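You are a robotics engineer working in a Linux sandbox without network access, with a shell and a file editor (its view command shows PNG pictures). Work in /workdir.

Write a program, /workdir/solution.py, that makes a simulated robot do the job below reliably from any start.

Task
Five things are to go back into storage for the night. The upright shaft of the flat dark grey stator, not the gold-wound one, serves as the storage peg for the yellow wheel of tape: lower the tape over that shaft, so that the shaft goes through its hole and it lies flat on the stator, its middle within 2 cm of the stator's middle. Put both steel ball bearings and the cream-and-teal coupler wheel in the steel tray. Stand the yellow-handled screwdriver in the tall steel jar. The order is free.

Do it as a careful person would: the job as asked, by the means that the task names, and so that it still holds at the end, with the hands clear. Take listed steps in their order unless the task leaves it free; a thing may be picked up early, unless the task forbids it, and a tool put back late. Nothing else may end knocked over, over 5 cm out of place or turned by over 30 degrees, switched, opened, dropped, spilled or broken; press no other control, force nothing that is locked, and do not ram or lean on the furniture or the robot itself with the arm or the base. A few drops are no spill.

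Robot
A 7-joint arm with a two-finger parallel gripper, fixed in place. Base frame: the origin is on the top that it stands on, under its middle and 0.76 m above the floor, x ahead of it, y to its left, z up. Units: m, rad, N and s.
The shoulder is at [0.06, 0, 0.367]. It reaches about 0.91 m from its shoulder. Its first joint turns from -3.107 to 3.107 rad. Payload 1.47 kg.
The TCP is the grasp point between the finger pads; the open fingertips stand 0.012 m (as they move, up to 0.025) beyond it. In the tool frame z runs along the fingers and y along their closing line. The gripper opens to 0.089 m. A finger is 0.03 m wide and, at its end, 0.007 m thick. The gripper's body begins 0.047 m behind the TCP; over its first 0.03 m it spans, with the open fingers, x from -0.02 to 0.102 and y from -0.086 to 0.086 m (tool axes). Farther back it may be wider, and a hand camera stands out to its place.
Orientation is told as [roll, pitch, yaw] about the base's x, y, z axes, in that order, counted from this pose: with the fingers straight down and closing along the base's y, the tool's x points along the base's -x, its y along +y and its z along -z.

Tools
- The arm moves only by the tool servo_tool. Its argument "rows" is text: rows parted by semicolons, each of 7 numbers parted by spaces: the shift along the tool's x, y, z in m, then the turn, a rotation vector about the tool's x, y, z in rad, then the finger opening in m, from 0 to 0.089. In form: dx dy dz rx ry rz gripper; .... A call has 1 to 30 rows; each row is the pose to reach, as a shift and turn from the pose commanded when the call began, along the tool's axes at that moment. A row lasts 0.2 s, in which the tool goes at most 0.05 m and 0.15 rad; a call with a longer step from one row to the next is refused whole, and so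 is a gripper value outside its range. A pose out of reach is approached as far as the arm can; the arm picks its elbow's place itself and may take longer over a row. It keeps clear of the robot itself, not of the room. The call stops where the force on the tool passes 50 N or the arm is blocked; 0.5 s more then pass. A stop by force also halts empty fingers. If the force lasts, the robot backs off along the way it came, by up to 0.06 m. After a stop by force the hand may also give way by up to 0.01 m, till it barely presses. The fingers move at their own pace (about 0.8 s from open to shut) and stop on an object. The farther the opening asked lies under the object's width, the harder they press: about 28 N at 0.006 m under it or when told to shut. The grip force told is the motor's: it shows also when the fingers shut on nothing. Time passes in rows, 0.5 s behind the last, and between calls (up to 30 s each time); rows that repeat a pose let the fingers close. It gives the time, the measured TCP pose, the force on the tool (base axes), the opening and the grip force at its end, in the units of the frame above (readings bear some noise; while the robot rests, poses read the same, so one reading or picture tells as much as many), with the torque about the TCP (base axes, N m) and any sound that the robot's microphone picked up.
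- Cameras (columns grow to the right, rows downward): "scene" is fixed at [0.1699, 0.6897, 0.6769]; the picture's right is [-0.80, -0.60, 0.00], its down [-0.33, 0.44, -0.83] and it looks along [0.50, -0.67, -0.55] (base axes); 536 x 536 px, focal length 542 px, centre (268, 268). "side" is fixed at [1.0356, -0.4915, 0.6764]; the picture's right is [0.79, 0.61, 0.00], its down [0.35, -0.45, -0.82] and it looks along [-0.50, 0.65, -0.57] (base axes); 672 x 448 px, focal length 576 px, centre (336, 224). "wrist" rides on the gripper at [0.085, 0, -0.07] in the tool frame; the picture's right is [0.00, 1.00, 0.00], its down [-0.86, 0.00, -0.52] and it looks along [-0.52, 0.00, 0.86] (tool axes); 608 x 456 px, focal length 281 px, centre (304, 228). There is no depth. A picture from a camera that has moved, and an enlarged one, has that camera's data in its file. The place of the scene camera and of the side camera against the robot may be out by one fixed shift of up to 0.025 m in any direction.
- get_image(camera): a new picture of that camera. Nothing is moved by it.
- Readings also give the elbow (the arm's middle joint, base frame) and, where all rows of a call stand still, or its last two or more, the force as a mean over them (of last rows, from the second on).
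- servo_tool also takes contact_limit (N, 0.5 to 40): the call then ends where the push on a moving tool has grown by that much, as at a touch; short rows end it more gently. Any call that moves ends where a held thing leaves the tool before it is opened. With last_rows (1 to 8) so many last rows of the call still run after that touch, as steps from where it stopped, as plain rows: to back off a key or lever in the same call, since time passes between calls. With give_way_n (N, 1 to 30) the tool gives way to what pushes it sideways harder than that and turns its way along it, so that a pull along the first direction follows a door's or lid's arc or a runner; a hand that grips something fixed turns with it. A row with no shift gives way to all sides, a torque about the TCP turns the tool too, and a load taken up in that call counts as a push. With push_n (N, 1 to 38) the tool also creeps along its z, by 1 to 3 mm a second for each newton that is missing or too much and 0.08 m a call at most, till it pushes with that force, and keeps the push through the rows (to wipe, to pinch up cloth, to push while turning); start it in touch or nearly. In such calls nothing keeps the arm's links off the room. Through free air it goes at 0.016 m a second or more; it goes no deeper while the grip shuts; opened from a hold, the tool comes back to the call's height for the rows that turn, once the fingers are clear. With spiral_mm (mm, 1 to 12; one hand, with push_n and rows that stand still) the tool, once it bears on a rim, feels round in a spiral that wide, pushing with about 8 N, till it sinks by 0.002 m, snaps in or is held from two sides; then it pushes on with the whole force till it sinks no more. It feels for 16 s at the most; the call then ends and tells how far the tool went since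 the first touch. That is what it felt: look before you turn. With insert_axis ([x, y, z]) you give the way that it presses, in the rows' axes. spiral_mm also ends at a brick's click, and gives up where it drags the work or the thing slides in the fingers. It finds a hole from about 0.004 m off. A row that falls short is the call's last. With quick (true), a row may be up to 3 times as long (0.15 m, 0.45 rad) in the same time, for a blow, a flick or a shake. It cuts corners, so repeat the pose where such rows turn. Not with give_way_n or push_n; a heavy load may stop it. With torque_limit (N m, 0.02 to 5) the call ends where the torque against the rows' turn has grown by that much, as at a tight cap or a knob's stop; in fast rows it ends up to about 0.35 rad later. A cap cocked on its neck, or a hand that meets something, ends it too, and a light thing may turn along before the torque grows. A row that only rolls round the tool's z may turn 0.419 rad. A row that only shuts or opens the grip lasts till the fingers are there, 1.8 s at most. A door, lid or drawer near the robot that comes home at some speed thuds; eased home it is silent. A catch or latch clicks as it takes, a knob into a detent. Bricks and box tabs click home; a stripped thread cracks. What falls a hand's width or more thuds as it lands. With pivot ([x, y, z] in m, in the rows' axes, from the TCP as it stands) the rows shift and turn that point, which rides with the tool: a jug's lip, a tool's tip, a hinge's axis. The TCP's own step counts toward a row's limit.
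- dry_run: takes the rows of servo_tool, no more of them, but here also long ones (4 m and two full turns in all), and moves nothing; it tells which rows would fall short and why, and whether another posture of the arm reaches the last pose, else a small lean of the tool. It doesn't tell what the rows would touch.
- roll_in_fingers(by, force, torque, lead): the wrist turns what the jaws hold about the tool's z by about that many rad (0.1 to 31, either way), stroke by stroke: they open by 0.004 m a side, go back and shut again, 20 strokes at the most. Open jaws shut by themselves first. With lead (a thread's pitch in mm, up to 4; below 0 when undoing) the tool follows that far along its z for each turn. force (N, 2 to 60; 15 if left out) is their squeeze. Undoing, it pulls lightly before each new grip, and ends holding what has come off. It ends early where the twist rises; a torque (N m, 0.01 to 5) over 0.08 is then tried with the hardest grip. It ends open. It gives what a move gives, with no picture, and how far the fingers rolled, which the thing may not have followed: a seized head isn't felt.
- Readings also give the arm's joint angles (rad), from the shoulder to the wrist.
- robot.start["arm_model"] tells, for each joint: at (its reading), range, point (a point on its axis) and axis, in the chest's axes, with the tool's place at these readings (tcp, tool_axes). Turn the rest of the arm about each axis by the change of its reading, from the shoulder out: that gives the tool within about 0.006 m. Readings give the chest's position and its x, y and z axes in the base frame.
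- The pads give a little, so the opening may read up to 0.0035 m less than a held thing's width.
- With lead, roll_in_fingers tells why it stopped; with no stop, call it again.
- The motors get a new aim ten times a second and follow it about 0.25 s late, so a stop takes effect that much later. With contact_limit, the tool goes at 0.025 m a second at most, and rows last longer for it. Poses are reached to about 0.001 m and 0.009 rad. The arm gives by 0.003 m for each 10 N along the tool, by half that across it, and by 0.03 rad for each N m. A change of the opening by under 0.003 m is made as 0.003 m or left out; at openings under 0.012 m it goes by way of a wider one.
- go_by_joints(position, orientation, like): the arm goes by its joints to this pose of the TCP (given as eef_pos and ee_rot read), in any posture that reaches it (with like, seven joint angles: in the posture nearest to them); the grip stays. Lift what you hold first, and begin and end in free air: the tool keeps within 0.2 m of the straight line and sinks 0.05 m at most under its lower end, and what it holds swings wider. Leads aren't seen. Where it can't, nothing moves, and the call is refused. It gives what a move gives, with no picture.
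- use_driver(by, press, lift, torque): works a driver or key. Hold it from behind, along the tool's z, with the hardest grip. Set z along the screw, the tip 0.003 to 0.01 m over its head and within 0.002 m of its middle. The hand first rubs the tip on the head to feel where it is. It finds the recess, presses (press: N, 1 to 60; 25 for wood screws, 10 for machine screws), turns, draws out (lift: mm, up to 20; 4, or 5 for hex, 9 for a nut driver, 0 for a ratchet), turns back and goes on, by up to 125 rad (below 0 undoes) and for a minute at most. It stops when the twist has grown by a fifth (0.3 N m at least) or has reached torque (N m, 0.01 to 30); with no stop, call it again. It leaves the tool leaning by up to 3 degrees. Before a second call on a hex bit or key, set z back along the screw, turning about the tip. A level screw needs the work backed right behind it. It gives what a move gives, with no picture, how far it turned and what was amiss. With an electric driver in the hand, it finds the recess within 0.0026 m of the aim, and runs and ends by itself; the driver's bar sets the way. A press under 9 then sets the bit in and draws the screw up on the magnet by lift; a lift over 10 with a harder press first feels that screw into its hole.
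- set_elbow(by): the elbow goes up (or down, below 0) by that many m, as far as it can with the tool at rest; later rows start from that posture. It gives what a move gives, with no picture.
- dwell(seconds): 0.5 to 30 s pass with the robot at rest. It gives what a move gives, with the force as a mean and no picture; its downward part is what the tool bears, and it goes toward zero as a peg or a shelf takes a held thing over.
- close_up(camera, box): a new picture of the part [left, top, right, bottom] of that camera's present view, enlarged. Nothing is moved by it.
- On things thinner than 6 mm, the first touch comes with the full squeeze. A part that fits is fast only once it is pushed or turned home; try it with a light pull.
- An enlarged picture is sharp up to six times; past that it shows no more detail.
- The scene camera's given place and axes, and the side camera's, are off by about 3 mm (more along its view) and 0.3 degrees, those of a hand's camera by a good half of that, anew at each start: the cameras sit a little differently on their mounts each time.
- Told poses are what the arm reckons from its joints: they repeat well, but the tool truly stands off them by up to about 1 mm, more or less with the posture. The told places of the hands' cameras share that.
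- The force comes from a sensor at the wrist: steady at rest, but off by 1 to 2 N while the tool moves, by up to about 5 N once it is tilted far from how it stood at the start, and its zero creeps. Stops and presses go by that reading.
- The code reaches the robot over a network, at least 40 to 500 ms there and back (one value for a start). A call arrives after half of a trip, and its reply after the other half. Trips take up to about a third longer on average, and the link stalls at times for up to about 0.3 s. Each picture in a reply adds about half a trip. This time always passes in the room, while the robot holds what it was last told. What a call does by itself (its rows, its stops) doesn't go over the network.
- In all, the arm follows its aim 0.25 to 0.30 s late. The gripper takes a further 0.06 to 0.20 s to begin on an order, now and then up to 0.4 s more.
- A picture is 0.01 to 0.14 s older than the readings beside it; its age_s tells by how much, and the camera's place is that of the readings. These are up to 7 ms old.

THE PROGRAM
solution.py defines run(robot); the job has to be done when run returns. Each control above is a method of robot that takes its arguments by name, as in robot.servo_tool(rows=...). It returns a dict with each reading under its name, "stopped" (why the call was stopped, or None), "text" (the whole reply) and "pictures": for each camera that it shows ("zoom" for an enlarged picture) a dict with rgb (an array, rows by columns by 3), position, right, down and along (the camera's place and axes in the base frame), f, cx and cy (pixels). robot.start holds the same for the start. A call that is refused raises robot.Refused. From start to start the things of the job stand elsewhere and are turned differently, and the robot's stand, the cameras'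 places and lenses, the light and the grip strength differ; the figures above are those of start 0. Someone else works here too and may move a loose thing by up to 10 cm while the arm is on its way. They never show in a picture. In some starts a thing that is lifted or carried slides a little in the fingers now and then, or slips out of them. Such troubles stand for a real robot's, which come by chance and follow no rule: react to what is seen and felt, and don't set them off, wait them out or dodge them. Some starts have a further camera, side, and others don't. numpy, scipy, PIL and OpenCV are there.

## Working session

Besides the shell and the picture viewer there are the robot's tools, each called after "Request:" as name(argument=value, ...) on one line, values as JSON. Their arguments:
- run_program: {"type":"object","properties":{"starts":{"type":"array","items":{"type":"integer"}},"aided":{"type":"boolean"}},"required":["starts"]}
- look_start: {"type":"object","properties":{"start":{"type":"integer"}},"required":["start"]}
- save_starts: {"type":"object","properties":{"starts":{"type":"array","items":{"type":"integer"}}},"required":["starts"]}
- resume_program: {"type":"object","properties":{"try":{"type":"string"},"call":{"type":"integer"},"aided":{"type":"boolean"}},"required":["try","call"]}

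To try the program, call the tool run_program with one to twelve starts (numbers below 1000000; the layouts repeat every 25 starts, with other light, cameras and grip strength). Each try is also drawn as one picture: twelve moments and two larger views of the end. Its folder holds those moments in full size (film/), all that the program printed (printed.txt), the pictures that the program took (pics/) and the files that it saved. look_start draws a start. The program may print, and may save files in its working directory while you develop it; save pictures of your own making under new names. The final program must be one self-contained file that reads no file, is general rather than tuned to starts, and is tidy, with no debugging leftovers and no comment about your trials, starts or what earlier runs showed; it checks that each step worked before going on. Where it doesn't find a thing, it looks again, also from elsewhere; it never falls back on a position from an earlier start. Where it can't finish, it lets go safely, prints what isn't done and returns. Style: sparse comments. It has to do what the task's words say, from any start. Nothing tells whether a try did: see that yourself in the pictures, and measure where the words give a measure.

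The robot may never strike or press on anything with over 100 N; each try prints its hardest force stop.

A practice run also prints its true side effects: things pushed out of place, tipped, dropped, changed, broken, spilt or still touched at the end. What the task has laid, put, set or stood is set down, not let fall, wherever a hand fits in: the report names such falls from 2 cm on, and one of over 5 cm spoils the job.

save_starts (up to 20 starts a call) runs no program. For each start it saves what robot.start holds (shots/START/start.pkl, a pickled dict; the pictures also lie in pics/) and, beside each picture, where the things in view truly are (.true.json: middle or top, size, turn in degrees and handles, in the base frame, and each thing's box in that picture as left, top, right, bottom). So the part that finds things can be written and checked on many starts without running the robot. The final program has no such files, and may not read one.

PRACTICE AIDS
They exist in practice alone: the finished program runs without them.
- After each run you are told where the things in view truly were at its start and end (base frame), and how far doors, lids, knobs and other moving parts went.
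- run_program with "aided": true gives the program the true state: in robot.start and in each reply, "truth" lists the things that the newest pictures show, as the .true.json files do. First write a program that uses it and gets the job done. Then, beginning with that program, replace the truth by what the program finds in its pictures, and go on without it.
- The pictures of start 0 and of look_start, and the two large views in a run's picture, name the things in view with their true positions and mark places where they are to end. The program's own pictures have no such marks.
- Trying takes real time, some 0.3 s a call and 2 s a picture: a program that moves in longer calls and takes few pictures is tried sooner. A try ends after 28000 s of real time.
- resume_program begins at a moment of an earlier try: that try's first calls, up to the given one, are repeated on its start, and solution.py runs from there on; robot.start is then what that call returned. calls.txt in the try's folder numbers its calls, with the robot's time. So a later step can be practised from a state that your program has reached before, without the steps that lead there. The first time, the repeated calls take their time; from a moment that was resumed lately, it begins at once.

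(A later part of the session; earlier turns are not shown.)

```bash
cd /workdir; wc -l src/*.py dev/*.py; cat src/a_head.py src/b_see.py
```

```text
   68 src/a_head.py
  269 src/b_see.py
  203 src/c_arm.py
  367 src/d_job.py
   25 dev/base0.py
   35 dev/base1.py
   16 dev/data.py
   36 dev/debug.py
   27 dev/ev0.py
   29 dev/ev1.py
   19 dev/lst.py
    6 dev/m1.py
    9 dev/m2.py
   33 dev/m3.py
   16 dev/m4.py
   17 dev/mont.py
   88 dev/see0.py
   25 dev/util.py
 1288 total
"""Night storage: tape over the stator's shaft, bearings and coupler in the tray, screwdriver in the jar."""

from dataclasses import dataclass
from itertools import product

import cv2
import numpy as np
from scipy.ndimage import map_coordinates
from scipy.spatial.transform import Rotation

SHOULDER = np.array([0.06, 0.0, 0.367])
UP = np.array([0.0, 0.0, 1.0])
OPEN = 0.089

# Sizes of the things, in m.
TOP = {"bearing": 0.010, "coupler": 0.026, "tape": 0.018, "driver": 0.011,
       "stator": 0.021, "tray": 0.035, "jar": 0.122, "stand": 0.142}
RADIUS = {"bearing": 0.0158, "coupler": 0.0255, "tape": 0.0257, "driver": 0.0115,
          "stator": 0.062, "jar": 0.055, "stand": 0.078}
TRAY_HALF = np.array([0.109, 0.079])
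TRAY_FLOOR = 0.002
SHAFT_TOP, SHAFT_RADIUS = 0.067, 0.008
JAR_MOUTH, JAR_FOOT, JAR_FLOOR = 0.049, 0.044, 0.003
HANDLE, DRIVER_LENGTH, BLADE_RADIUS = 0.090, 0.269, 0.0033


class Trouble(Exception):
    """A step did not work; the bench has to be looked at again."""


@dataclass(eq=False)
class Thing:
    """A thing as seen. The driver's xy is its handle's middle and its angle points to the tip."""
    kind: str
    xy: np.ndarray
    angle: float = 0.0
    score: float = 1.0
    base: float = 0.0

    @property
    def top(self):
        return self.base + TOP[self.kind]


def wrap(angle):
    return (angle + np.pi) % (2 * np.pi) - np.pi


def unit(angle):
    return np.stack([np.cos(angle), np.sin(angle)], -1)


def turn2(points, angle):
    c, s = np.cos(angle), np.sin(angle)
    return np.asarray(points) @ np.array([[c, s], [-s, c]])


def dist(a, b):
    return float(np.linalg.norm(np.asarray(a) - b))


def azimuth(point):
    return np.arctan2(point[1] - SHOULDER[1], point[0] - SHOULDER[0])


def ramp(x, zero, one):
    return np.clip((x - zero) / (one - zero), 0, 1)


# ---------------------------------------------------------------- seeing

class Picture:
    """A camera picture in log colours, with a mask of what the hand does not hide."""

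    def __init__(self, data, hidden=()):
        self.position = np.asarray(data["position"], float)
        lens = np.array([[data["f"], 0, data["cx"] - 0.5], [0, data["f"], data["cy"] - 0.5], [0, 0, 1]])
        self.matrix = lens @ np.array([data["right"], data["down"], data["along"]])
        self.focal = data["f"]
        self.log = np.log(np.asarray(data["rgb"], np.float32) + 12)
        self.free = np.ones(self.log.shape[:2], np.float32)
        for corners in hidden:
            cv2.fillConvexPoly(self.free, cv2.convexHull(self.project(corners).astype(np.int32)), 0)

    def project(self, points):
        p = (np.asarray(points) - self.position) @ self.matrix.T
        return p[..., :2] / np.maximum(p[..., 2:], 1e-3)

    def sample(self, channel, points):
        uv = self.project(points)
        return map_coordinates(channel, [uv[..., 1], uv[..., 0]], order=1, mode="constant")

    def shows(self, points):
        return self.sample(self.free, points) > 0.99


def yellowness(log):
    return 2.5 * log[..., 1] - log[..., 2] - 1.5 * log[..., 0]


def circle(radius):
    """An outline: rows of x, y and the direction of the outward normal."""
    a = np.linspace(0, 2 * np.pi, 160, endpoint=False)
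    return np.c_[radius * unit(a), a]


def band(inner, outer):
    return np.concatenate([circle(r)[:, :2] for r in np.linspace(inner, outer, 8)])


def edge(start, end):
    """A straight outline whose normal points to the right of its way."""
    way = np.subtract(end, start)
    points = np.linspace(start, end, int(np.hypot(*way) / 0.001) + 2)
    return np.c_[points, np.full(len(points), np.arctan2(-way[0], way[1]))]


def rails(x0, x1, half):
    return np.r_[edge((x0, -half), (x1, -half)), edge((x1, half), (x0, half))]


def box_outline(hx, hy, corner):
    return np.r_[rails(corner - hx, hx - corner, hy),
                 edge((hx, corner - hy), (hx, hy - corner)), edge((-hx, hy - corner), (-hx, corner - hy))]


class Plan:
    """A picture redrawn from straight above, true to scale at height z."""

    def __init__(self, picture, z, middle, half, cell):
        n = int(half / cell)
        self.cell, self.origin = cell, np.asarray(middle[:2]) - n * cell
        warp = picture.matrix @ np.array([[cell, 0, 0], [0, cell, 0], np.r_[self.origin, z] - picture.position]).T
        pixel = dist(np.r_[middle[:2], z], picture.position) / picture.focal
        log = cv2.GaussianBlur(picture.log, (0, 0), 0.45 * cell / pixel) if cell > pixel else picture.log
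        size, flags = (2 * n + 1,) * 2, cv2.WARP_INVERSE_MAP | cv2.INTER_LINEAR
        self.log = cv2.warpPerspective(log, warp, size, flags=flags, borderMode=cv2.BORDER_REPLICATE)
        steps = np.arange(size[0])
        ahead = warp[2, 0] * steps + warp[2, 1] * steps[:, None] + warp[2, 2] > 0.02
        self.seen = ((cv2.warpPerspective(picture.free, warp, size, flags=flags) > 0.99) & ahead).astype(np.float32)
        self.blur = float(np.clip(0.6 * pixel / cell, 1.0, 2.0))

    @staticmethod
    def correlate(image, kernel):
        return cv2.filter2D(image, -1, kernel.astype(np.float32), borderType=cv2.BORDER_CONSTANT)

    def kernel(self, points, weights):
        k = int(np.abs(points).max() / self.cell) + 2
        at = points / self.cell + k
        low = np.floor(at).astype(int)
        out = np.zeros((2 * k + 1, 2 * k + 1))
        for step in product((0, 1), repeat=2):
            share = np.prod(1 - np.abs(at - low - step), axis=1)
            np.add.at(out, (low[:, 1] + step[1], low[:, 0] + step[0]), share * weights / len(points))
        return out

    def mean(self, image, points, least=0.9):
        """Mean of the image over the visible points, at every place; fades where too few are visible."""
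        kernel = self.kernel(points, 1.0)
        seen = self.seen if image.ndim == 2 else self.seen[..., None]
        share = self.correlate(self.seen, kernel)
        return self.correlate(image * seen, kernel) / np.maximum(share, least).reshape(seen.shape)

    def colour(self, inner, outer):
        """Mean red-over-green and green-over-blue of a ring about every place."""
        mean = self.mean(self.log, band(inner, outer), 0.2)
        return mean[..., 0] - mean[..., 1], mean[..., 1] - mean[..., 2]

    def spread(self, channel, points):
        mean = self.mean(channel, points, 0.2)
        return np.sqrt(np.maximum(self.mean(channel * channel, points, 0.2) - mean * mean, 0))

    def gradient(self, channel):
        smooth = cv2.GaussianBlur(channel, (0, 0), self.blur)
        return cv2.Sobel(smooth, -1, 1, 0) / 8, cv2.Sobel(smooth, -1, 0, 1) / 8

    def slopes(self, channel):
        """Unit vectors that point to the lower values of a channel."""
        gx, gy = self.gradient(channel)
        scale = -self.seen / np.sqrt(gx * gx + gy * gy + (0.03 / self.blur) ** 2)
        return gx * scale, gy * scale, 1

    def edges(self):
        """Edge directions at doubled angle, so that it doesn't matter which side is brighter."""
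        gx, gy = self.gradient(self.log)
        a, b, power = (cv2.GaussianBlur(v.mean(2), (0, 0), 0.8 * self.blur)
                       for v in (gx * gx - gy * gy, 2 * gx * gy, gx * gx + gy * gy))
        scale = self.seen / (power + (0.025 / self.blur) ** 2)
        return a * scale, b * scale, 2

    def match(self, field, outline, angle=0.0, least=0.9):
        """How well the field agrees with an outline's normals, from -1 to 1, at every place."""
        fx, fy, order = field
        points, normals = turn2(outline[:, :2], angle), order * (outline[:, 2] + angle)
        total = (self.correlate(fx, self.kernel(points, np.cos(normals)))
                 + self.correlate(fy, self.kernel(points, np.sin(normals))))
        return total / np.maximum(self.correlate(self.seen, self.kernel(points, 1.0)), least)

    def peaks(self, score, least, apart):
        score = score.copy()
        k = max(2, int(0.003 / self.cell))
        while True:
            row, col = np.unravel_index(score.argmax(), score.shape)
            best = float(score[row, col])
            if best < least:
                return
            rows, cols = np.mgrid[max(row - k, 0):min(row + k + 1, score.shape[0]),
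                                  max(col - k, 0):min(col + k + 1, score.shape[1])]
            weight = np.maximum(score[rows, cols] - 0.93 * best, 0)
            at = np.array([(cols * weight).sum(), (rows * weight).sum()]) / weight.sum()
            yield best, self.origin + at * self.cell, (row, col)
            cv2.circle(score, (int(col), int(row)), int(apart / self.cell), 0, -1)


def greyness(plan, inner, outer, limit):
    tint = np.abs(np.diff(cv2.GaussianBlur(plan.log, (0, 0), 1.0), axis=2)).max(2)
    return ramp(plan.mean(tint, band(inner, outer), 0.2), limit + 0.1, limit)


def score_bearing(plan, _):
    slopes = plan.slopes(plan.log[..., 2])
    rim = np.maximum(plan.match(slopes, circle(0.0155)), plan.match(plan.edges(), circle(0.0155)))
    yield np.minimum(rim, -plan.match(slopes, circle(0.0058))) * greyness(plan, 0.0085, 0.013, 0.15)


def score_coupler(plan, _):
    slopes = plan.slopes(plan.log[..., 1])
    rim = np.maximum(plan.match(slopes, circle(0.0253)), 1.15 * plan.match(plan.edges(), circle(0.0253)))
    red, green = plan.colour(0.012, 0.021)
    cream = ramp(np.abs(red), 0.22, 0.12) * ramp(np.abs(green - 0.1), 0.26, 0.18)
    plain = ramp(plan.spread(plan.log[..., 1], band(0.012, 0.021)), 0.22, 0.12)
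    yield np.minimum(rim, -plan.match(slopes, circle(0.0087))) * cream * plain


def score_tape(plan, _):
    slopes = plan.slopes(plan.log[..., 1])
    rim = np.maximum(plan.match(slopes, circle(0.0257)), plan.match(plan.edges(), circle(0.0257)))
    red, green = plan.colour(0.0205, 0.024)
    yield np.minimum(rim, -plan.match(slopes, circle(0.0172))) * ramp(green - red, 0.08, 0.2)


def score_stator(plan, _):
    """The flat stator has 14 dark slots in a grey ring."""
    points, blue = band(0.048, 0.057), plan.log[..., 2]
    mean, spread = plan.mean(blue, points, 0.2), plan.spread(blue, points) + 0.03
    share = np.maximum(plan.correlate(plan.seen, plan.kernel(points, 1.0)), 0.7)
    waves = []
    for weights in unit(14 * np.arctan2(points[:, 1], points[:, 0])).T:
        kernel = plan.kernel(points, weights)
        waves.append(plan.correlate(blue * plan.seen, kernel) - mean * plan.correlate(plan.seen, kernel))
    grey = greyness(plan, 0.048, 0.057, 0.3) * greyness(plan, 0.012, 0.028, 0.3)
    yield 2 * np.hypot(*waves) / share / spread * grey


def score_jar(plan, _):
    yield 1.1 * plan.match(plan.edges(), circle(0.0545), least=0.7) * greyness(plan, 0.01, 0.046, 0.13)


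def score_stand(plan, _):
    """The gold-wound stator on its stand: copper coils inside a bright rim."""
    slopes = plan.slopes(plan.log[..., 1])
    rim = plan.match(slopes, circle(0.077), least=0.55) - plan.match(slopes, circle(0.069), least=0.55)
    yield 0.55 * rim * ramp(plan.colour(0.036, 0.057)[0], 0.15, 0.25)


def score_tray(plan, angles):
    edges, outline = plan.edges(), box_outline(*TRAY_HALF, 0.012)
    grey = greyness(plan, 0.01, 0.06, 0.13)
    for angle in angles:
        yield 1.05 * plan.match(edges, outline, angle, least=0.6) * grey


def score_handle(plan, angles):
    yellow = yellowness(plan.log)
    slopes, gate = plan.slopes(yellow), ramp(plan.mean(yellow, band(0.002, 0.007)), 0.12, 0.28)
    outline = np.r_[rails(-0.041, 0.018, 0.0113), rails(0.026, 0.043, 0.0095),
                    edge((-0.045, 0.008), (-0.045, -0.008)), edge((0.045, -0.008), (0.045, 0.008))]
    for angle in angles:
        yield plan.match(slopes, outline, angle) * gate


def score_driver(plan, angles):
    edges, blade = plan.edges(), rails(0.05, 0.19, BLADE_RADIUS)
    for angle, handle in zip(angles, score_handle(plan, angles)):
        yield handle * (0.6 + 0.4 * plan.match(edges, blade, angle, least=0.15))


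# For each kind: its scorer, the plan's cell size, the shape's extent and the least score.
FINDERS = {"bearing": (score_bearing, 0.001, 0.02, 0.84), "coupler": (score_coupler, 0.0015, 0.03, 0.68),
           "tape": (score_tape, 0.0012, 0.03, 0.8), "stator": (score_stator, 0.0015, 0.065, 0.72),
           "jar": (score_jar, 0.002, 0.06, 0.76), "stand": (score_stand, 0.003, 0.085, 0.65),
           "tray": (score_tray, 0.0015, 0.14, 0.8), "driver": (score_driver, 0.0015, 0.2, 0.8)}
# Shapes that are not round are first searched coarsely, over half a turn.
ROUGH = {"tray": (score_tray, 0.004, 0.14, 0.65), "driver": (score_handle, 0.003, 0.05, 0.65)}


def search(picture, kind, finder, middle, half, base, angles=(0.0,)):
    scorer, cell, extent, least = finder
    plan = Plan(picture, base + TOP[kind], middle, half + extent, cell)
    maps = np.array(list(scorer(plan, angles)))
    return [Thing(kind, xy, angles[maps[:, row, col].argmax()], score, base)
            for score, xy, (row, col) in plan.peaks(maps.max(0), least, 0.03)
            if np.abs(xy - middle[:2]).max() <= half]


def find(picture, kind, middle, half, base=0.0):
    """All things of a kind within `half` of `middle` that stand at height `base`, the best first."""
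    if kind not in ROUGH:
        return search(picture, kind, FINDERS[kind], middle, half, base)
    found = []
    for rough in search(picture, kind, ROUGH[kind], middle, half, base, np.arange(0, np.pi, 0.08))[:3]:
        angles = rough.angle + np.linspace(-0.07, 0.07, 11)
        if kind == "driver":
            angles = np.r_[angles, angles + np.pi]
        found += search(picture, kind, FINDERS[kind], rough.xy, 0.015, base, angles)[:1]
    return sorted(found, key=lambda thing: -thing.score)


def flats_angle(picture, coupler):
    """The direction of one of the flats of the coupler's eight-sided top."""
    a = np.linspace(0, 2 * np.pi, 96, endpoint=False)
    rings = [np.c_[coupler.xy + r * unit(a), np.full(len(a), coupler.top)] for r in (0.0248, 0.0256, 0.0264)]
    colours = np.array([[picture.sample(picture.log[..., c], ring) for c in range(3)] for ring in rings])
    inside = np.c_[coupler.xy + 0.018 * unit(a), np.full(len(a), coupler.top)]
    cream = np.array([np.median(picture.sample(picture.log[..., c], inside)) for c in range(3)])
    off = np.tanh(np.abs(colours - cream[:, None]).sum(1) / 0.5).mean(0)
    return float(np.angle((off * np.exp(8j * a)).sum()) / 8)


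def clutter_points(picture, middle):
    """Places near `middle` that look neither like the wooden top nor like the yellow mat."""
    plan = Plan(picture, 0.004, middle, 0.07, 0.002)
    red, green = plan.log[..., 0] - plan.log[..., 1], plan.log[..., 1] - plan.log[..., 2]
    bare = (red > 0.07) & (red < 0.5) & (green > 0.0)
    rows, cols = np.nonzero(~bare & (plan.seen > 0))
    return plan.origin + np.c_[cols, rows] * plan.cell
```

```bash
cd /workdir; cat src/c_arm.py
```

```text
# ---------------------------------------------------------------- the hand and its room
# A pose is x, y, z, heading, tilt, spin. With no tilt the fingers point down and the hand camera stands out
# toward the heading; tilt swings the fingers toward the heading; spin rolls the hand about its own axis.

def frame(pose):
    return Rotation.from_euler("ZYZ", [pose[3], -pose[4], -pose[5]]).as_matrix() @ np.diag([1.0, -1.0, -1.0])


def pose_at(point, heading, tilt=0.0, spin=0.0):
    """The heading is kept within half a turn of straight outward, where the last joint has its range."""
    outward = azimuth(point)
    return np.r_[point, outward + wrap(heading - outward), tilt, spin]


def tilted_pose(point, axes):
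    heading, tilt, spin = Rotation.from_matrix(axes @ np.diag([1.0, -1.0, -1.0])).as_euler("ZYZ")
    return pose_at(point, heading + np.pi, tilt, wrap(np.pi - spin))


def raised(pose, by):
    return pose + [0, 0, by, 0, 0, 0]


def to_world(pose, points):
    return np.asarray(points) @ frame(pose).T + pose[:3]


def to_tool(pose, points):
    return (np.asarray(points) - pose[:3]) @ frame(pose)


def stretch(pose):
    """How far the wrist's centre is from the shoulder; the arm is straight at 0.649."""
    along = frame(pose)[:, 2]
    way = pose[:3] - 0.2467 * along - SHOULDER
    return np.hypot(way @ along, dist(way, (way @ along) * along) - 0.076)


def in_reach(pose):
    return 0.19 < stretch(pose) < 0.636


def fingertip(opening):
    """How far the fingertips stand beyond the TCP: they swing on 55 mm links."""
    return np.sqrt(0.055 ** 2 - (opening / 2 - 0.009) ** 2) - 0.030


def hand_boxes(opening):
    tip, inner = fingertip(opening), opening / 2
    boxes = [((-0.022, 0.022), (-0.052, 0.052), (-0.09, -0.047)), ((-0.04, 0.04), (-0.052, 0.052), (-0.16, -0.09)),
             ((-0.057, -0.025), (-0.02, 0.02), (-0.11, -0.068)), ((0.04, 0.105), (-0.015, 0.015), (-0.11, -0.06)),
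             ((-0.046, 0.046), (-0.046, 0.046), (-0.29, -0.16))]
    for side, (thick, back, front) in product((-1, 1), ((0.007, 0.018, 0.0), (0.014, 0.04, 0.018),
                                                        (0.03, 0.056, 0.04), (0.043, 0.085, 0.056))):
        boxes.append(((-0.015, 0.015), (side * inner, side * (inner + thick)), (tip - back, tip - front)))
    return boxes


def hand_points(opening):
    """Points on the hand's surface in the tool frame, closer together on the fingers."""
    points = []
    for box in hand_boxes(opening):
        step = 0.011 if box[2][1] > -0.04 else 0.025
        spans = [np.linspace(a, b, int(abs(b - a) / step) + 2) for a, b in box]
        points += [p for p in product(*spans) if any(v in ends for v, ends in zip(p, box))]
    return np.array(points)


def hand_shadow(opening):
    """Corners of the parts of the hand that its camera sees, in the tool frame."""
    boxes = hand_boxes(opening)
    grow = np.array([[-1, 1], [-1, 1], [-1, 1]]) * 0.001
    return [np.array(list(product(*(np.sort(box) + grow)))) for box in boxes[:1] + boxes[5:]]


def block(xy, radius, top, half=(0.0, 0.0), angle=0.0):
    """An obstacle standing on the bench: a box with rounded corners."""
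    return np.r_[xy, angle, half, radius, top]


ROBOT_BLOCKS = [block((-0.03, 0.043), 0.003, 0.102, (0.17, 0.172)), block(SHOULDER[:2], 0.065, 0.45)]


def blocks_of(thing):
    xy, angle = thing.xy, thing.angle
    if thing.kind == "tray":
        hx, hy = TRAY_HALF - 0.002
        return [block(xy + turn2(at, angle), 0.004, thing.top, half, angle)
                for at, half in (((0, hy), (hx, 0)), ((0, -hy), (hx, 0)), ((hx, 0), (0, hy)), ((-hx, 0), (0, hy)))]
    if thing.kind == "driver":
        return [block(xy, RADIUS["driver"], 0.024, (0.036, 0), angle),
                block(xy + 0.134 * unit(angle), 0.004, 0.013, (0.09, 0), angle)]
    if thing.kind == "stator":
        return [block(xy, RADIUS["stator"], 0.025), block(xy, SHAFT_RADIUS, SHAFT_TOP)]
    if thing.kind == "stand":
        return [block(xy, RADIUS["stand"] + 0.003, 0.155)]
    return [block(xy, RADIUS[thing.kind], thing.top)]


def clearance(points, blocks):
    """The least distance from world points to the obstacles, up to 5 cm."""
    least = 0.05
    low, high = points.min(0), points.max(0)
    for x, y, angle, hx, hy, radius, top in blocks:
        span = np.hypot(hx, hy) + radius + least
        if low[2] > top + least or x + span < low[0] or x - span > high[0] or y + span < low[1] or y - span > high[1]:
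            continue
        local = np.maximum(np.abs(turn2(points[:, :2] - (x, y), -angle)) - (hx, hy), 0)
        beside, above = np.hypot(*local.T) - radius, points[:, 2] - top
        outside = np.hypot(np.maximum(beside, 0), np.maximum(above, 0))
        least = min(least, (outside + np.minimum(np.maximum(beside, above), 0)).min())
    return least


def between(start, end, step, turn):
    """Poses on the way from start to end, the start left out."""
    way = end - start
    count = max(1, int(np.ceil(max(np.linalg.norm(way[:3]) / step, np.abs(way[3:]).sum() / turn))))
    return [start + way * (i + 1) / count for i in range(count)]


class Arm:
    """Sends poses to the robot and keeps track of the commanded one."""

    def __init__(self, robot):
        self.robot, self.opening = robot, OPEN
        self.read(robot.start)
        self.point, self.axes = self.told_point, self.told_axes
        self.pose = pose_at(self.point, np.arctan2(self.axes[1, 0], self.axes[0, 0]))

    def read(self, reply):
        self.reply, self.gap = reply, reply["finger_gap"]
        self.told_point = np.array(reply["eef_pos"])
        self.told_axes = Rotation.from_euler("xyz", reply["ee_rot"]).as_matrix() @ np.diag([-1.0, 1.0, -1.0])

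    def rows(self, poses):
        rows = [np.r_[(pose[:3] - self.point) @ self.axes,
                      Rotation.from_matrix(self.axes.T @ frame(pose)).as_rotvec(), self.opening] for pose in poses]
        return "; ".join(" ".join(f"{value:.5f}" for value in row) for row in rows)

    def settle(self, poses):
        """Take the commanded pose from the rows, or from the readings where the arm did not get there."""
        def miss(pose):
            turn = Rotation.from_matrix(frame(pose).T @ self.told_axes).magnitude()
            return max(dist(pose[:3], self.told_point), 0.15 * turn)

        self.pose = min(poses, key=miss).copy() if self.reply["stopped"] or miss(poses[-1]) > 0.004 else poses[-1].copy()
        self.point, self.axes = self.pose[:3].copy(), frame(self.pose)
        if miss(self.pose) > 0.003:
            self.axes = self.told_axes
        if self.reply["stopped"] or dist(self.point, self.told_point) > 0.0025:
            self.point = self.pose[:3] = self.told_point
        return not self.reply["stopped"] and miss(poses[-1]) < 0.008

    def follow(self, waypoints, step=0.04, **options):
        """Go through the waypoints, resting for a row at each; true if the last one was reached."""
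        poses, start = [], self.pose
        for waypoint in waypoints:
            leg = between(start, waypoint, step, 0.13)
            if len(leg) > 2:
                leg = [(2 * start + leg[0]) / 3] + leg[:-1] + [(leg[-2] + 2 * leg[-1]) / 3, leg[-1]]
            poses, start = poses + poses[-1:] + leg, waypoint
        while poses:
            count = 1
            while count < min(30, len(poses)) and np.abs(poses[count][3:] - self.pose[3:]).sum() < 2.9:
                count += 1
            call, poses, begun = poses[:count], poses[count:], self.pose
            self.read(self.robot.servo_tool(rows=self.rows(call), **options))
            if not self.settle([begun] + call):
                return False
        return True

    def move(self, *waypoints, step=0.04):
        if not self.follow(waypoints, step):
            raise Trouble(self.reply["stopped"] or "the arm fell short")

    def feel(self, goal, force=3.0):
        """Go slowly toward a pose; true if something was touched on the way."""
        self.follow([goal], step=0.004, contact_limit=force)
        return "force" in (self.reply["stopped"] or "")

    def grip(self, opening):
        self.opening = float(np.clip(opening, 0, OPEN))
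        self.read(self.robot.servo_tool(rows=f"0 0 0 0 0 0 {self.opening:.4f}"))

    def can_reach(self, waypoints):
        poses = [pose for a, b in zip([self.pose] + waypoints, waypoints) for pose in between(a, b, 0.3, 0.8)]
        return "would fall short: row" not in self.robot.dry_run(rows=self.rows(poses[:30]))["text"]

    def jump(self, pose):
        """Go by the joints into a posture with the elbow up and the last joint mid-range."""
        orientation = Rotation.from_matrix(frame(pose) @ np.diag([-1.0, 1.0, -1.0])).as_euler("xyz")
        like = [float(azimuth(pose)), -0.3, 0.0, 1.8, 0.0, 1.0, 0.0]
        self.read(self.robot.go_by_joints(position=pose[:3].tolist(), orientation=orientation.tolist(), like=like))
        if not self.settle([pose]):
            raise Trouble("the arm did not get into its working posture")

    def look(self, hidden=()):
        data = self.robot.get_image(camera="wrist")["pictures"]["wrist"]
        parts = hand_shadow(self.gap) + list(hidden)
        return Picture(data, [part @ self.told_axes.T + self.told_point for part in parts])
```

```bash
cd /workdir; cat src/d_job.py; cat dev/debug.py dev/build.sh
```

```text
# ---------------------------------------------------------------- the job

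COUNT = {"bearing": 2, "coupler": 1, "tape": 1, "driver": 1, "stator": 1, "tray": 1, "jar": 1, "stand": 1}
NAMES = {"bearing": "a ball bearing", "coupler": "the coupler", "tape": "the tape", "driver": "the screwdriver"}
WIDTH = {"bearing": 0.0315, "coupler": 0.049, "tape": 0.0515, "driver": 0.022}
# How high above a thing's foot the fingertips stay.
TIP_HEIGHT = {"bearing": 0.002, "coupler": 0.009, "tape": 0.006, "driver": 0.002}
SWINGS = np.arange(-2.7, 2.71, 0.1)


@dataclass
class Load:
    """A thing in the fingers: its foot (the driver's tip) and the way up from there, in the tool frame."""
    kind: str
    foot: np.ndarray
    axis: np.ndarray

    def points(self):
        if self.kind == "driver":
            return self.foot + np.linspace(0, DRIVER_LENGTH, 28)[:, None] * self.axis
        across = np.array([0.0, 1.0, 0.0])
        ring = RADIUS[self.kind] * unit(np.arange(16) * np.pi / 8) @ [across, np.cross(across, self.axis)]
        return self.foot + np.r_[ring, ring + TOP[self.kind] * self.axis]


class Job:
    def __init__(self, robot):
        self.robot, self.arm = robot, Arm(robot)
        self.things, self.load, self.standing = [], None, None
        self.direction = None

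    # ------------------------------------------------------------ what is where

    def all(self, kind):
        return [thing for thing in self.things if thing.kind == kind]

    def one(self, kind):
        return next(iter(self.all(kind)), None)

    def blocks(self, without=None):
        blocks = ROBOT_BLOCKS + [b for thing in self.things if thing is not without for b in blocks_of(thing)]
        if self.standing is not None:
            blocks.append(block(self.standing[:2], 0.045, self.standing[2] + 0.05))
        return blocks

    def stored(self, thing):
        if thing.kind == "tape":
            stator = self.one("stator")
            return stator is not None and thing.base > 0.01 and dist(thing.xy, stator.xy) < 0.015
        tray = self.one("tray")
        return (thing.kind != "driver" and tray is not None
                and bool(np.all(np.abs(turn2(thing.xy - tray.xy, -tray.angle)) < TRAY_HALF - 0.012)))

    def undone(self):
        kinds = [kind for kind in ("coupler", "tape", "bearing")
                 for _ in range(COUNT[kind] - sum(map(self.stored, self.all(kind))))]
        return kinds + ["driver"] * (self.standing is None)

    def station(self, swing, out, height, tilt):
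        heading = self.direction + swing
        return pose_at(np.r_[SHOULDER[:2] + out * unit(heading), height], heading, tilt)

    def unfold(self):
        """Find where the work lies from the fixed cameras and bring the hand over it."""
        pictures = [Picture(data) for name, data in self.robot.start["pictures"].items() if name != "wrist"]
        seen = [thing for picture in pictures for kind in ("coupler", "tape", "stator")
                for thing in find(picture, kind, np.array([0.4, 0.0]), 0.75)[:1]]
        self.direction = float(np.median([azimuth(thing.xy) for thing in seen])) - 0.1
        self.arm.move(np.r_[SHOULDER[:2] + 0.35 * unit(azimuth(self.arm.pose)), 0.43, self.arm.pose[3:]])
        self.arm.jump(self.station(0, 0.42, 0.36, 0.3))

    def survey(self):
        stations = [self.station(0, *s) for s in ((0.42, 0.36, 0.3), (0.58, 0.34, 0.55), (0.74, 0.34, 0.7))]
        if dist(self.arm.point, stations[-1][:3]) < dist(self.arm.point, stations[0][:3]):
            stations.reverse()
        sightings = []
        for station in stations:
            self.travel(station)
            picture = self.arm.look()
            sightings += [t for kind in COUNT for t in find(picture, kind, picture.position, 0.42)]
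        things = []
        for kind, count in COUNT.items():
            kept = []
            for thing in sorted((t for t in sightings if t.kind == kind), key=lambda t: -t.score):
                if all(dist(thing.xy, other.xy) > 0.025 for other in kept):
                    kept.append(thing)
            things += kept[:count]
        self.things = things
        say("survey", things)

    # ------------------------------------------------------------ moving about

    def body(self):
        points = hand_points(max(self.arm.gap, self.arm.opening))
        return np.r_[points, self.load.points()] if self.load else points

    def route(self, start, goal, without=None):
        """The lowest way to a pose that clears everything: up, across and down."""
        body, blocks = self.body(), self.blocks(without)
        low, high = sorted((start[2], goal[2]))
        for height in [None] + list(high + np.arange(0, 0.3, 0.02)):
            ends = [start, goal] if height is None else [raised(p, height - p[2]) for p in (start, goal)]
            if height is None and low < 0.09:
                continue
            across = [ends[0]] + between(*ends, 0.015, 0.1)
            if all(clearance(to_world(pose, body), blocks) > 0.009 for pose in across):
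                waypoints = [b for a, b in zip([start] + ends, ends + [goal]) if dist(a, b) > 1e-6]
                return waypoints or [goal]
        raise Trouble("no free way for the hand")

    def travel(self, goal, without=None):
        self.arm.move(*self.route(self.arm.pose, goal, without))

    # ------------------------------------------------------------ picking up

    def grasp_pose(self, thing, heading, tilt):
        height = thing.base + TIP_HEIGHT[thing.kind] + 0.015 * abs(np.sin(tilt))
        pose = pose_at(np.r_[thing.xy, height], heading, tilt)
        pose[:2] += max(thing.top - 0.003 - height, 0) * np.tan(tilt) * unit(heading)
        pose[:3] -= fingertip(WIDTH[thing.kind] - 0.002) * frame(pose)[:, 2]
        return pose

    def plan_grasp(self, thing, clutter=np.zeros((0, 2)), flats=None):
        """The pose and the opening that leave the most room round the hand."""
        outward, width, blocks = azimuth(thing.xy), WIDTH[thing.kind], self.blocks(thing)
        headings, tilts = outward + SWINGS, (0, 0.12, -0.12, 0.24, -0.24, 0.36)
        if thing.kind == "driver":
            headings, tilts = [thing.angle + np.pi], (0, 0.1, -0.1)
        elif flats is not None:
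            headings = [h for h in flats + np.arange(8) * np.pi / 4 if abs(wrap(h - outward)) < 2.8]
        clutter = clutter[np.linalg.norm(clutter - thing.xy, axis=1) > RADIUS[thing.kind] + 0.004] - thing.xy
        options = []
        for spare in (0.02, 0.012):
            points = hand_points(width + spare)
            for heading, tilt in product(headings, tilts):
                pose = self.grasp_pose(thing, heading, tilt)
                if not (in_reach(pose) and in_reach(raised(pose, 0.09))):
                    continue
                room = clearance(to_world(pose, points), blocks)
                along, across = np.abs(turn2(clutter, -heading)).T
                under = np.sum((along < 0.018) & (across < (width + spare) / 2 + 0.012))
                cost = (3 * ramp(room, 0.018, 0.0) + 3 * abs(tilt) + 0.25 * abs(pose[3] - outward)
                        + 0.3 * abs(pose[3] - self.arm.pose[3]) * (len(clutter) > 0)
                        + min(under / 30, 1.5) + 0.6 * (spare < 0.02) + 0.5 * ramp(stretch(pose), 0.62, 0.636))
                if room > 0.002:
                    options.append((cost, pose, width + spare))
        if not options:
            raise Trouble(f"no room to grip {NAMES[thing.kind]}")
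        return min(options, key=lambda option: option[0])[1:]

    def see_again(self, thing, half):
        """Look at a thing from where the hand is; correct its place and return the picture."""
        picture = self.arm.look()
        others = [other for other in self.all(thing.kind) if other is not thing]
        found = [t for t in find(picture, thing.kind, thing.xy, half, thing.base)
                 if all(dist(t.xy, other.xy) > 0.015 for other in others)]
        say("see", thing, found)
        if not found:
            raise Trouble(f"the {thing.kind} is not where it was")
        best = min(found, key=lambda t: dist(t.xy, thing.xy))
        thing.xy, thing.angle = best.xy, best.angle
        return picture

    def pick(self, thing):
        arm, kind = self.arm, thing.kind
        for _ in range(4):
            pose, opening = self.plan_grasp(thing)
            arm.opening = OPEN
            self.travel(raised(pose, 0.1))
            before = thing.xy
            picture = self.see_again(thing, 0.13)
            if dist(before, thing.xy) < 0.02:
                break
        else:
            raise Trouble(f"{NAMES[kind]} does not stay in place")
        flats = flats_angle(picture, thing) if kind == "coupler" else None
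        pose, arm.opening = self.plan_grasp(thing, clutter_points(picture, thing.xy), flats)
        say("grasp", pose, arm.opening)
        self.travel(raised(pose, TOP[kind] + 0.02), thing)
        self.see_again(thing, 0.01)
        pose = self.grasp_pose(thing, pose[3], pose[4])
        arm.move(raised(pose, TOP[kind] + 0.006))
        if arm.feel(pose) and arm.pose[2] > pose[2] + 0.003:
            raise Trouble(f"the fingers met something beside {NAMES[kind]}")
        arm.grip(WIDTH[kind] - 0.012)
        if kind == "driver":
            tip = np.r_[thing.xy + (DRIVER_LENGTH - HANDLE / 2) * unit(thing.angle), 0.004]
            axis = np.r_[thing.xy, thing.top] - tip
            foot, axis = to_tool(arm.pose, tip), axis @ frame(arm.pose) / np.linalg.norm(axis)
        else:
            foot, axis = to_tool(arm.pose, np.r_[thing.xy, thing.base]), UP @ frame(arm.pose)
        self.load = Load(kind, foot * [1, 0, 1], axis)
        self.things.remove(thing)
        self.check_grip()
        arm.look()

    def check_grip(self):
        if not -0.007 < self.arm.gap - WIDTH[self.load.kind] < 0.005:
            raise Trouble(f"{NAMES[self.load.kind]} is not in the fingers")

    # ------------------------------------------------------------ setting down

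    def holding_pose(self, foot, heading, tilt):
        """The pose that puts the load's foot on a point."""
        pose = pose_at(foot, heading, tilt)
        pose[:3] -= frame(pose) @ self.load.foot
        return pose

    def level_tilt(self):
        return float(np.arctan2(self.load.axis[0], -self.load.axis[2]))

    def carry(self, goal):
        """Lift the load just over the tray's rim and take it to a pose."""
        lowest = to_world(self.arm.pose, self.load.points())[:, 2].min()
        lifted = raised(self.arm.pose, max(0.0, 0.046 - lowest))
        self.arm.move(lifted, *self.route(lifted, goal), step=0.03)
        self.check_grip()

    def release(self, spare=0.014):
        self.arm.grip(WIDTH[self.load.kind] + spare)
        self.load = None

    def plan_tray_spot(self):
        tray, kind, level = self.one("tray"), self.load.kind, self.level_tilt()
        radius, others = RADIUS[kind], [t for t in self.things if t.kind in WIDTH]
        spots = []
        for local in product(*(np.linspace(-1, 1, n) * (half - radius - 0.014) for n, half in zip((11, 7), TRAY_HALF))):
            xy = tray.xy + turn2(local, tray.angle)
            apart = min([dist(xy, t.xy) - radius - RADIUS[t.kind] for t in others] + [1.0])
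            wall = np.min(TRAY_HALF - np.abs(local)) - radius
            if apart > 0.008:
                spots.append((ramp(apart, 0.03, 0.0) + ramp(wall, 0.028, 0.01) + 2 * dist(xy, SHOULDER[:2]), xy))
        options = []
        for (cost, xy), swing, lean in product(spots, SWINGS[::3], (0, 0.1, -0.1, 0.2, -0.2, 0.3, 0.4)):
            heading = azimuth(xy) + swing
            options.append((cost + 3 * abs(lean) + 0.2 * abs(heading - self.arm.pose[3]), xy, heading, lean))
        points, blocks = hand_points(WIDTH[kind] + 0.014), self.blocks()
        for _, xy, heading, lean in sorted(options, key=lambda option: option[0]):
            pose = self.holding_pose(np.r_[xy, TRAY_FLOOR + radius * abs(np.sin(lean))], heading, level + lean)
            if in_reach(pose) and in_reach(raised(pose, 0.1)) and clearance(to_world(pose, points), blocks) > 0.008:
                return pose, xy
        raise Trouble("no free spot in the tray")

    def put_in_tray(self):
        arm, kind = self.arm, self.load.kind
        pose, xy = self.plan_tray_spot()
        say("spot", pose)
        self.carry(raised(pose, 0.046))
        picture = arm.look([self.load.points()])
        say("tray", self.one("tray"), find(picture, "tray", self.one("tray").xy, 0.02))
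        arm.move(raised(pose, 0.016))
        if not arm.feel(raised(pose, -0.012)):
            raise Trouble("the tray's floor was not felt")
        say("touch", arm.pose[2] - pose[2])
        self.check_grip()
        self.release()
        arm.move(raised(arm.pose, 0.09))
        thing = Thing(kind, xy, base=TRAY_FLOOR)
        self.things.append(thing)
        say("after", thing, find(arm.look(), kind, xy, 0.03, TRAY_FLOOR))

    def plan_over_shaft(self):
        stator, points, blocks = self.one("stator"), hand_points(WIDTH["tape"] + 0.014), self.blocks(self.one("stator"))
        options = []
        for swing in SWINGS:
            pose = self.holding_pose(np.r_[stator.xy, stator.top], azimuth(stator.xy) + swing, self.level_tilt())
            room = clearance(to_world(pose, points), blocks)
            if room > 0.004 and in_reach(pose) and in_reach(raised(pose, 0.1)):
                options.append((3 * ramp(room, 0.02, 0.0) + 0.3 * abs(pose[3] - self.arm.pose[3]) + 0.2 * abs(swing), pose))
        if not options:
            raise Trouble("no room over the stator")
        return min(options, key=lambda option: option[0])[1]

    def put_on_shaft(self):
        arm, stator = self.arm, self.one("stator")
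        over = SHAFT_TOP + 0.012 - stator.top
        pose = self.plan_over_shaft()
        self.carry(raised(pose, over) - np.r_[0.035 * unit(pose[3]), np.zeros(4)])
        self.see_again(stator, 0.12)
        pose = self.holding_pose(np.r_[stator.xy, stator.top], pose[3], self.level_tilt())
        arm.move(raised(pose, over))
        arm.look()
        if not arm.feel(raised(pose, -0.012), 2.5) or arm.pose[2] > pose[2] + 0.012:
            raise Trouble("the tape did not go down the shaft")
        say("touch", arm.pose[2] - pose[2])
        self.check_grip()
        self.release()
        arm.move(raised(arm.pose, 0.09))
        thing = Thing("tape", stator.xy, base=stator.top)
        self.things.append(thing)
        say("after", thing, find(arm.look(), "tape", thing.xy, 0.03, thing.base))

    def driver_pose(self, tip, side, toward, lean):
        """The pose that holds the driver with its tip on a point, leaning toward a direction."""
        up = np.r_[np.sin(lean) * unit(toward), np.cos(lean)]
        ahead = np.r_[unit(toward + side * np.pi / 2), 0]
        across = np.array([0.0, 1.0, 0.0])
        held = np.array([self.load.axis, across, np.cross(self.load.axis, across)])
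        axes = np.array([up, np.cross(ahead, up), ahead]).T @ held
        return tilted_pose(tip - axes @ self.load.foot, axes)

    def plan_jar(self):
        """Poses that bring the tip over the jar, onto its floor, and then lean the driver on the rim."""
        jar, blocks = self.one("jar"), self.blocks()
        points, outward = hand_points(WIDTH["driver"] + 0.03), azimuth(jar.xy)
        rest = np.arctan2(JAR_FOOT + JAR_MOUTH - 0.014, jar.top - JAR_FLOOR)
        options = []
        for side, swing in product((1, -1), np.arange(-0.3, 1.3, 0.1)):
            toward = outward - side * (np.pi / 2 + swing)
            steps = ((0.0, jar.top + 0.018, 0.35), (0.02, JAR_FLOOR, 0.35), (JAR_FOOT - 0.006, JAR_FLOOR + 0.002, rest))
            poses = [self.driver_pose(np.r_[jar.xy - back * unit(toward), z], side, toward, lean) for back, z, lean in steps]
            room = min(clearance(to_world(pose, points), blocks) for pose in poses)
            far = max(map(stretch, poses))
            if room > 0.006 and far < 0.636:
                options.append((2 * ramp(room, 0.03, 0.0) + 0.5 * abs(swing) + ramp(far, 0.59, 0.636) + 0.2 * (side < 0), poses))
        if not options:
            raise Trouble("the jar is out of reach")
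        return min(options, key=lambda option: option[0])[1]

    def put_in_jar(self):
        arm, jar = self.arm, self.one("jar")
        entry, floor, rest = self.plan_jar()
        say("jar poses", entry, floor, rest)
        arm.move(raised(arm.pose, 0.06), step=0.03)
        arm.look()
        view = pose_at(np.r_[jar.xy - 0.2 * unit(azimuth(jar.xy)), 0.25], azimuth(jar.xy), 0.9)
        self.travel(view)
        self.see_again(jar, 0.12)
        entry, floor, rest = self.plan_jar()
        self.travel(entry)
        self.check_grip()
        arm.look(), self.robot.get_image(camera="scene")
        arm.move(floor + 0.2 * (entry - floor), step=0.02)
        touched = arm.feel(raised(floor, -0.012))
        say("touch", touched, arm.pose[2] - floor[2])
        self.robot.get_image(camera="scene")
        rest = raised(rest, arm.pose[2] - floor[2])
        arm.move(raised(arm.pose, 0.002), rest, step=0.012)
        self.robot.get_image(camera="scene")
        self.release(0.03)
        self.robot.get_image(camera="scene")
        self.standing = arm.pose[:3].copy()
        arm.move(arm.pose - np.r_[0.07 * frame(arm.pose)[:, 2], np.zeros(3)], step=0.02)
        arm.look()

    def work(self):
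        self.unfold()
        self.survey()
        for kind in ("coupler", "tape", "bearing", "bearing", "driver"):
            try:
                thing = next(t for t in self.all(kind) if not self.stored(t))
                self.pick(thing)
                {"tape": self.put_on_shaft, "driver": self.put_in_jar}.get(kind, self.put_in_tray)()
            except (Trouble, StopIteration) as trouble:
                say("TROUBLE", kind, trouble)
                self.arm.look()
                self.arm.grip(OPEN)
                self.load = None
                self.arm.move(raised(self.arm.pose, 0.08))
                self.arm.look()
        self.arm.opening = OPEN
        self.survey()


def run(robot):
    Job(robot).work()


# ---- development only
import pickle, traceback
_LINES = []
def _fmt(x):
    if isinstance(x, Thing): return "%s(%.4f,%.4f a%.2f s%.2f b%.3f)" % (x.kind, *x.xy, x.angle, x.score, x.base)
    if isinstance(x, (list, tuple)): return "[" + " ".join(map(_fmt, x)) + "]"
    if isinstance(x, np.ndarray): return str(np.round(x, 4).tolist())
    if isinstance(x, float): return "%.4f" % x
    return str(x)
def say(*a): _LINES.append(" ".join(map(_fmt, a)))
class _Recorder:
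    def __init__(s, robot):
        s.robot, s.start, s.Refused, s.log, s.n, s.last = robot, robot.start, robot.Refused, [], 0, robot.start
    def __getattr__(s, name):
        def call(**kw):
            o = getattr(s.robot, name)(**kw); s.n += 1
            if "eef_pos" in o:
                s.last = o
                say(" #%d" % s.n, name[:5], "t", o["time_s"], o["eef_pos"], "F", o["wrist_force"], "gap", o["finger_gap"], "%.0fN" % o["gripper_force"], "q", np.round(o["joint angles"], 1), "ez %.2f" % o["elbow"][2], (o["stopped"] or "")[:150], *[l for l in o["text"].split("\n") if "sound" in l or "heard" in l or "short" in l])
            else: say(" #%d" % s.n, name, kw.get("camera", ""), o["text"][:200] if name == "dry_run" else "")
            for c, p in o.get("pictures", {}).items():
                s.log.append(dict(n=s.n, cam=c, pic={k: (v if k != "rgb" else cv2.imencode(".png", v)[1]) for k, v in p.items()}, truth=o.get("truth"), state={k: s.last[k] for k in ("eef_pos", "ee_rot", "finger_gap")}))
            return o
        return call
_run = run
def run(robot):
    rec = _Recorder(robot)
    try: _run(rec)
    except Exception: say(traceback.format_exc()); print(_LINES[-1][-600:])
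    finally:
        open("log.txt", "w").write("\n".join(_LINES) + "\n")
        pickle.dump(rec.log, open("log.pkl", "wb"))
        for l in _LINES:
            if l.startswith("TROUBLE"): print(l[:160])
#!/bin/bash
cd /workdir
cat src/a_head.py src/b_see.py src/c_arm.py src/d_job.py > solution.py
if [ "$1" = final ]; then sed -i -E '/^\s*say\(/d' solution.py; else cat dev/debug.py >> solution.py; fi
python3 -c "import solution" && rm -rf __pycache__
```

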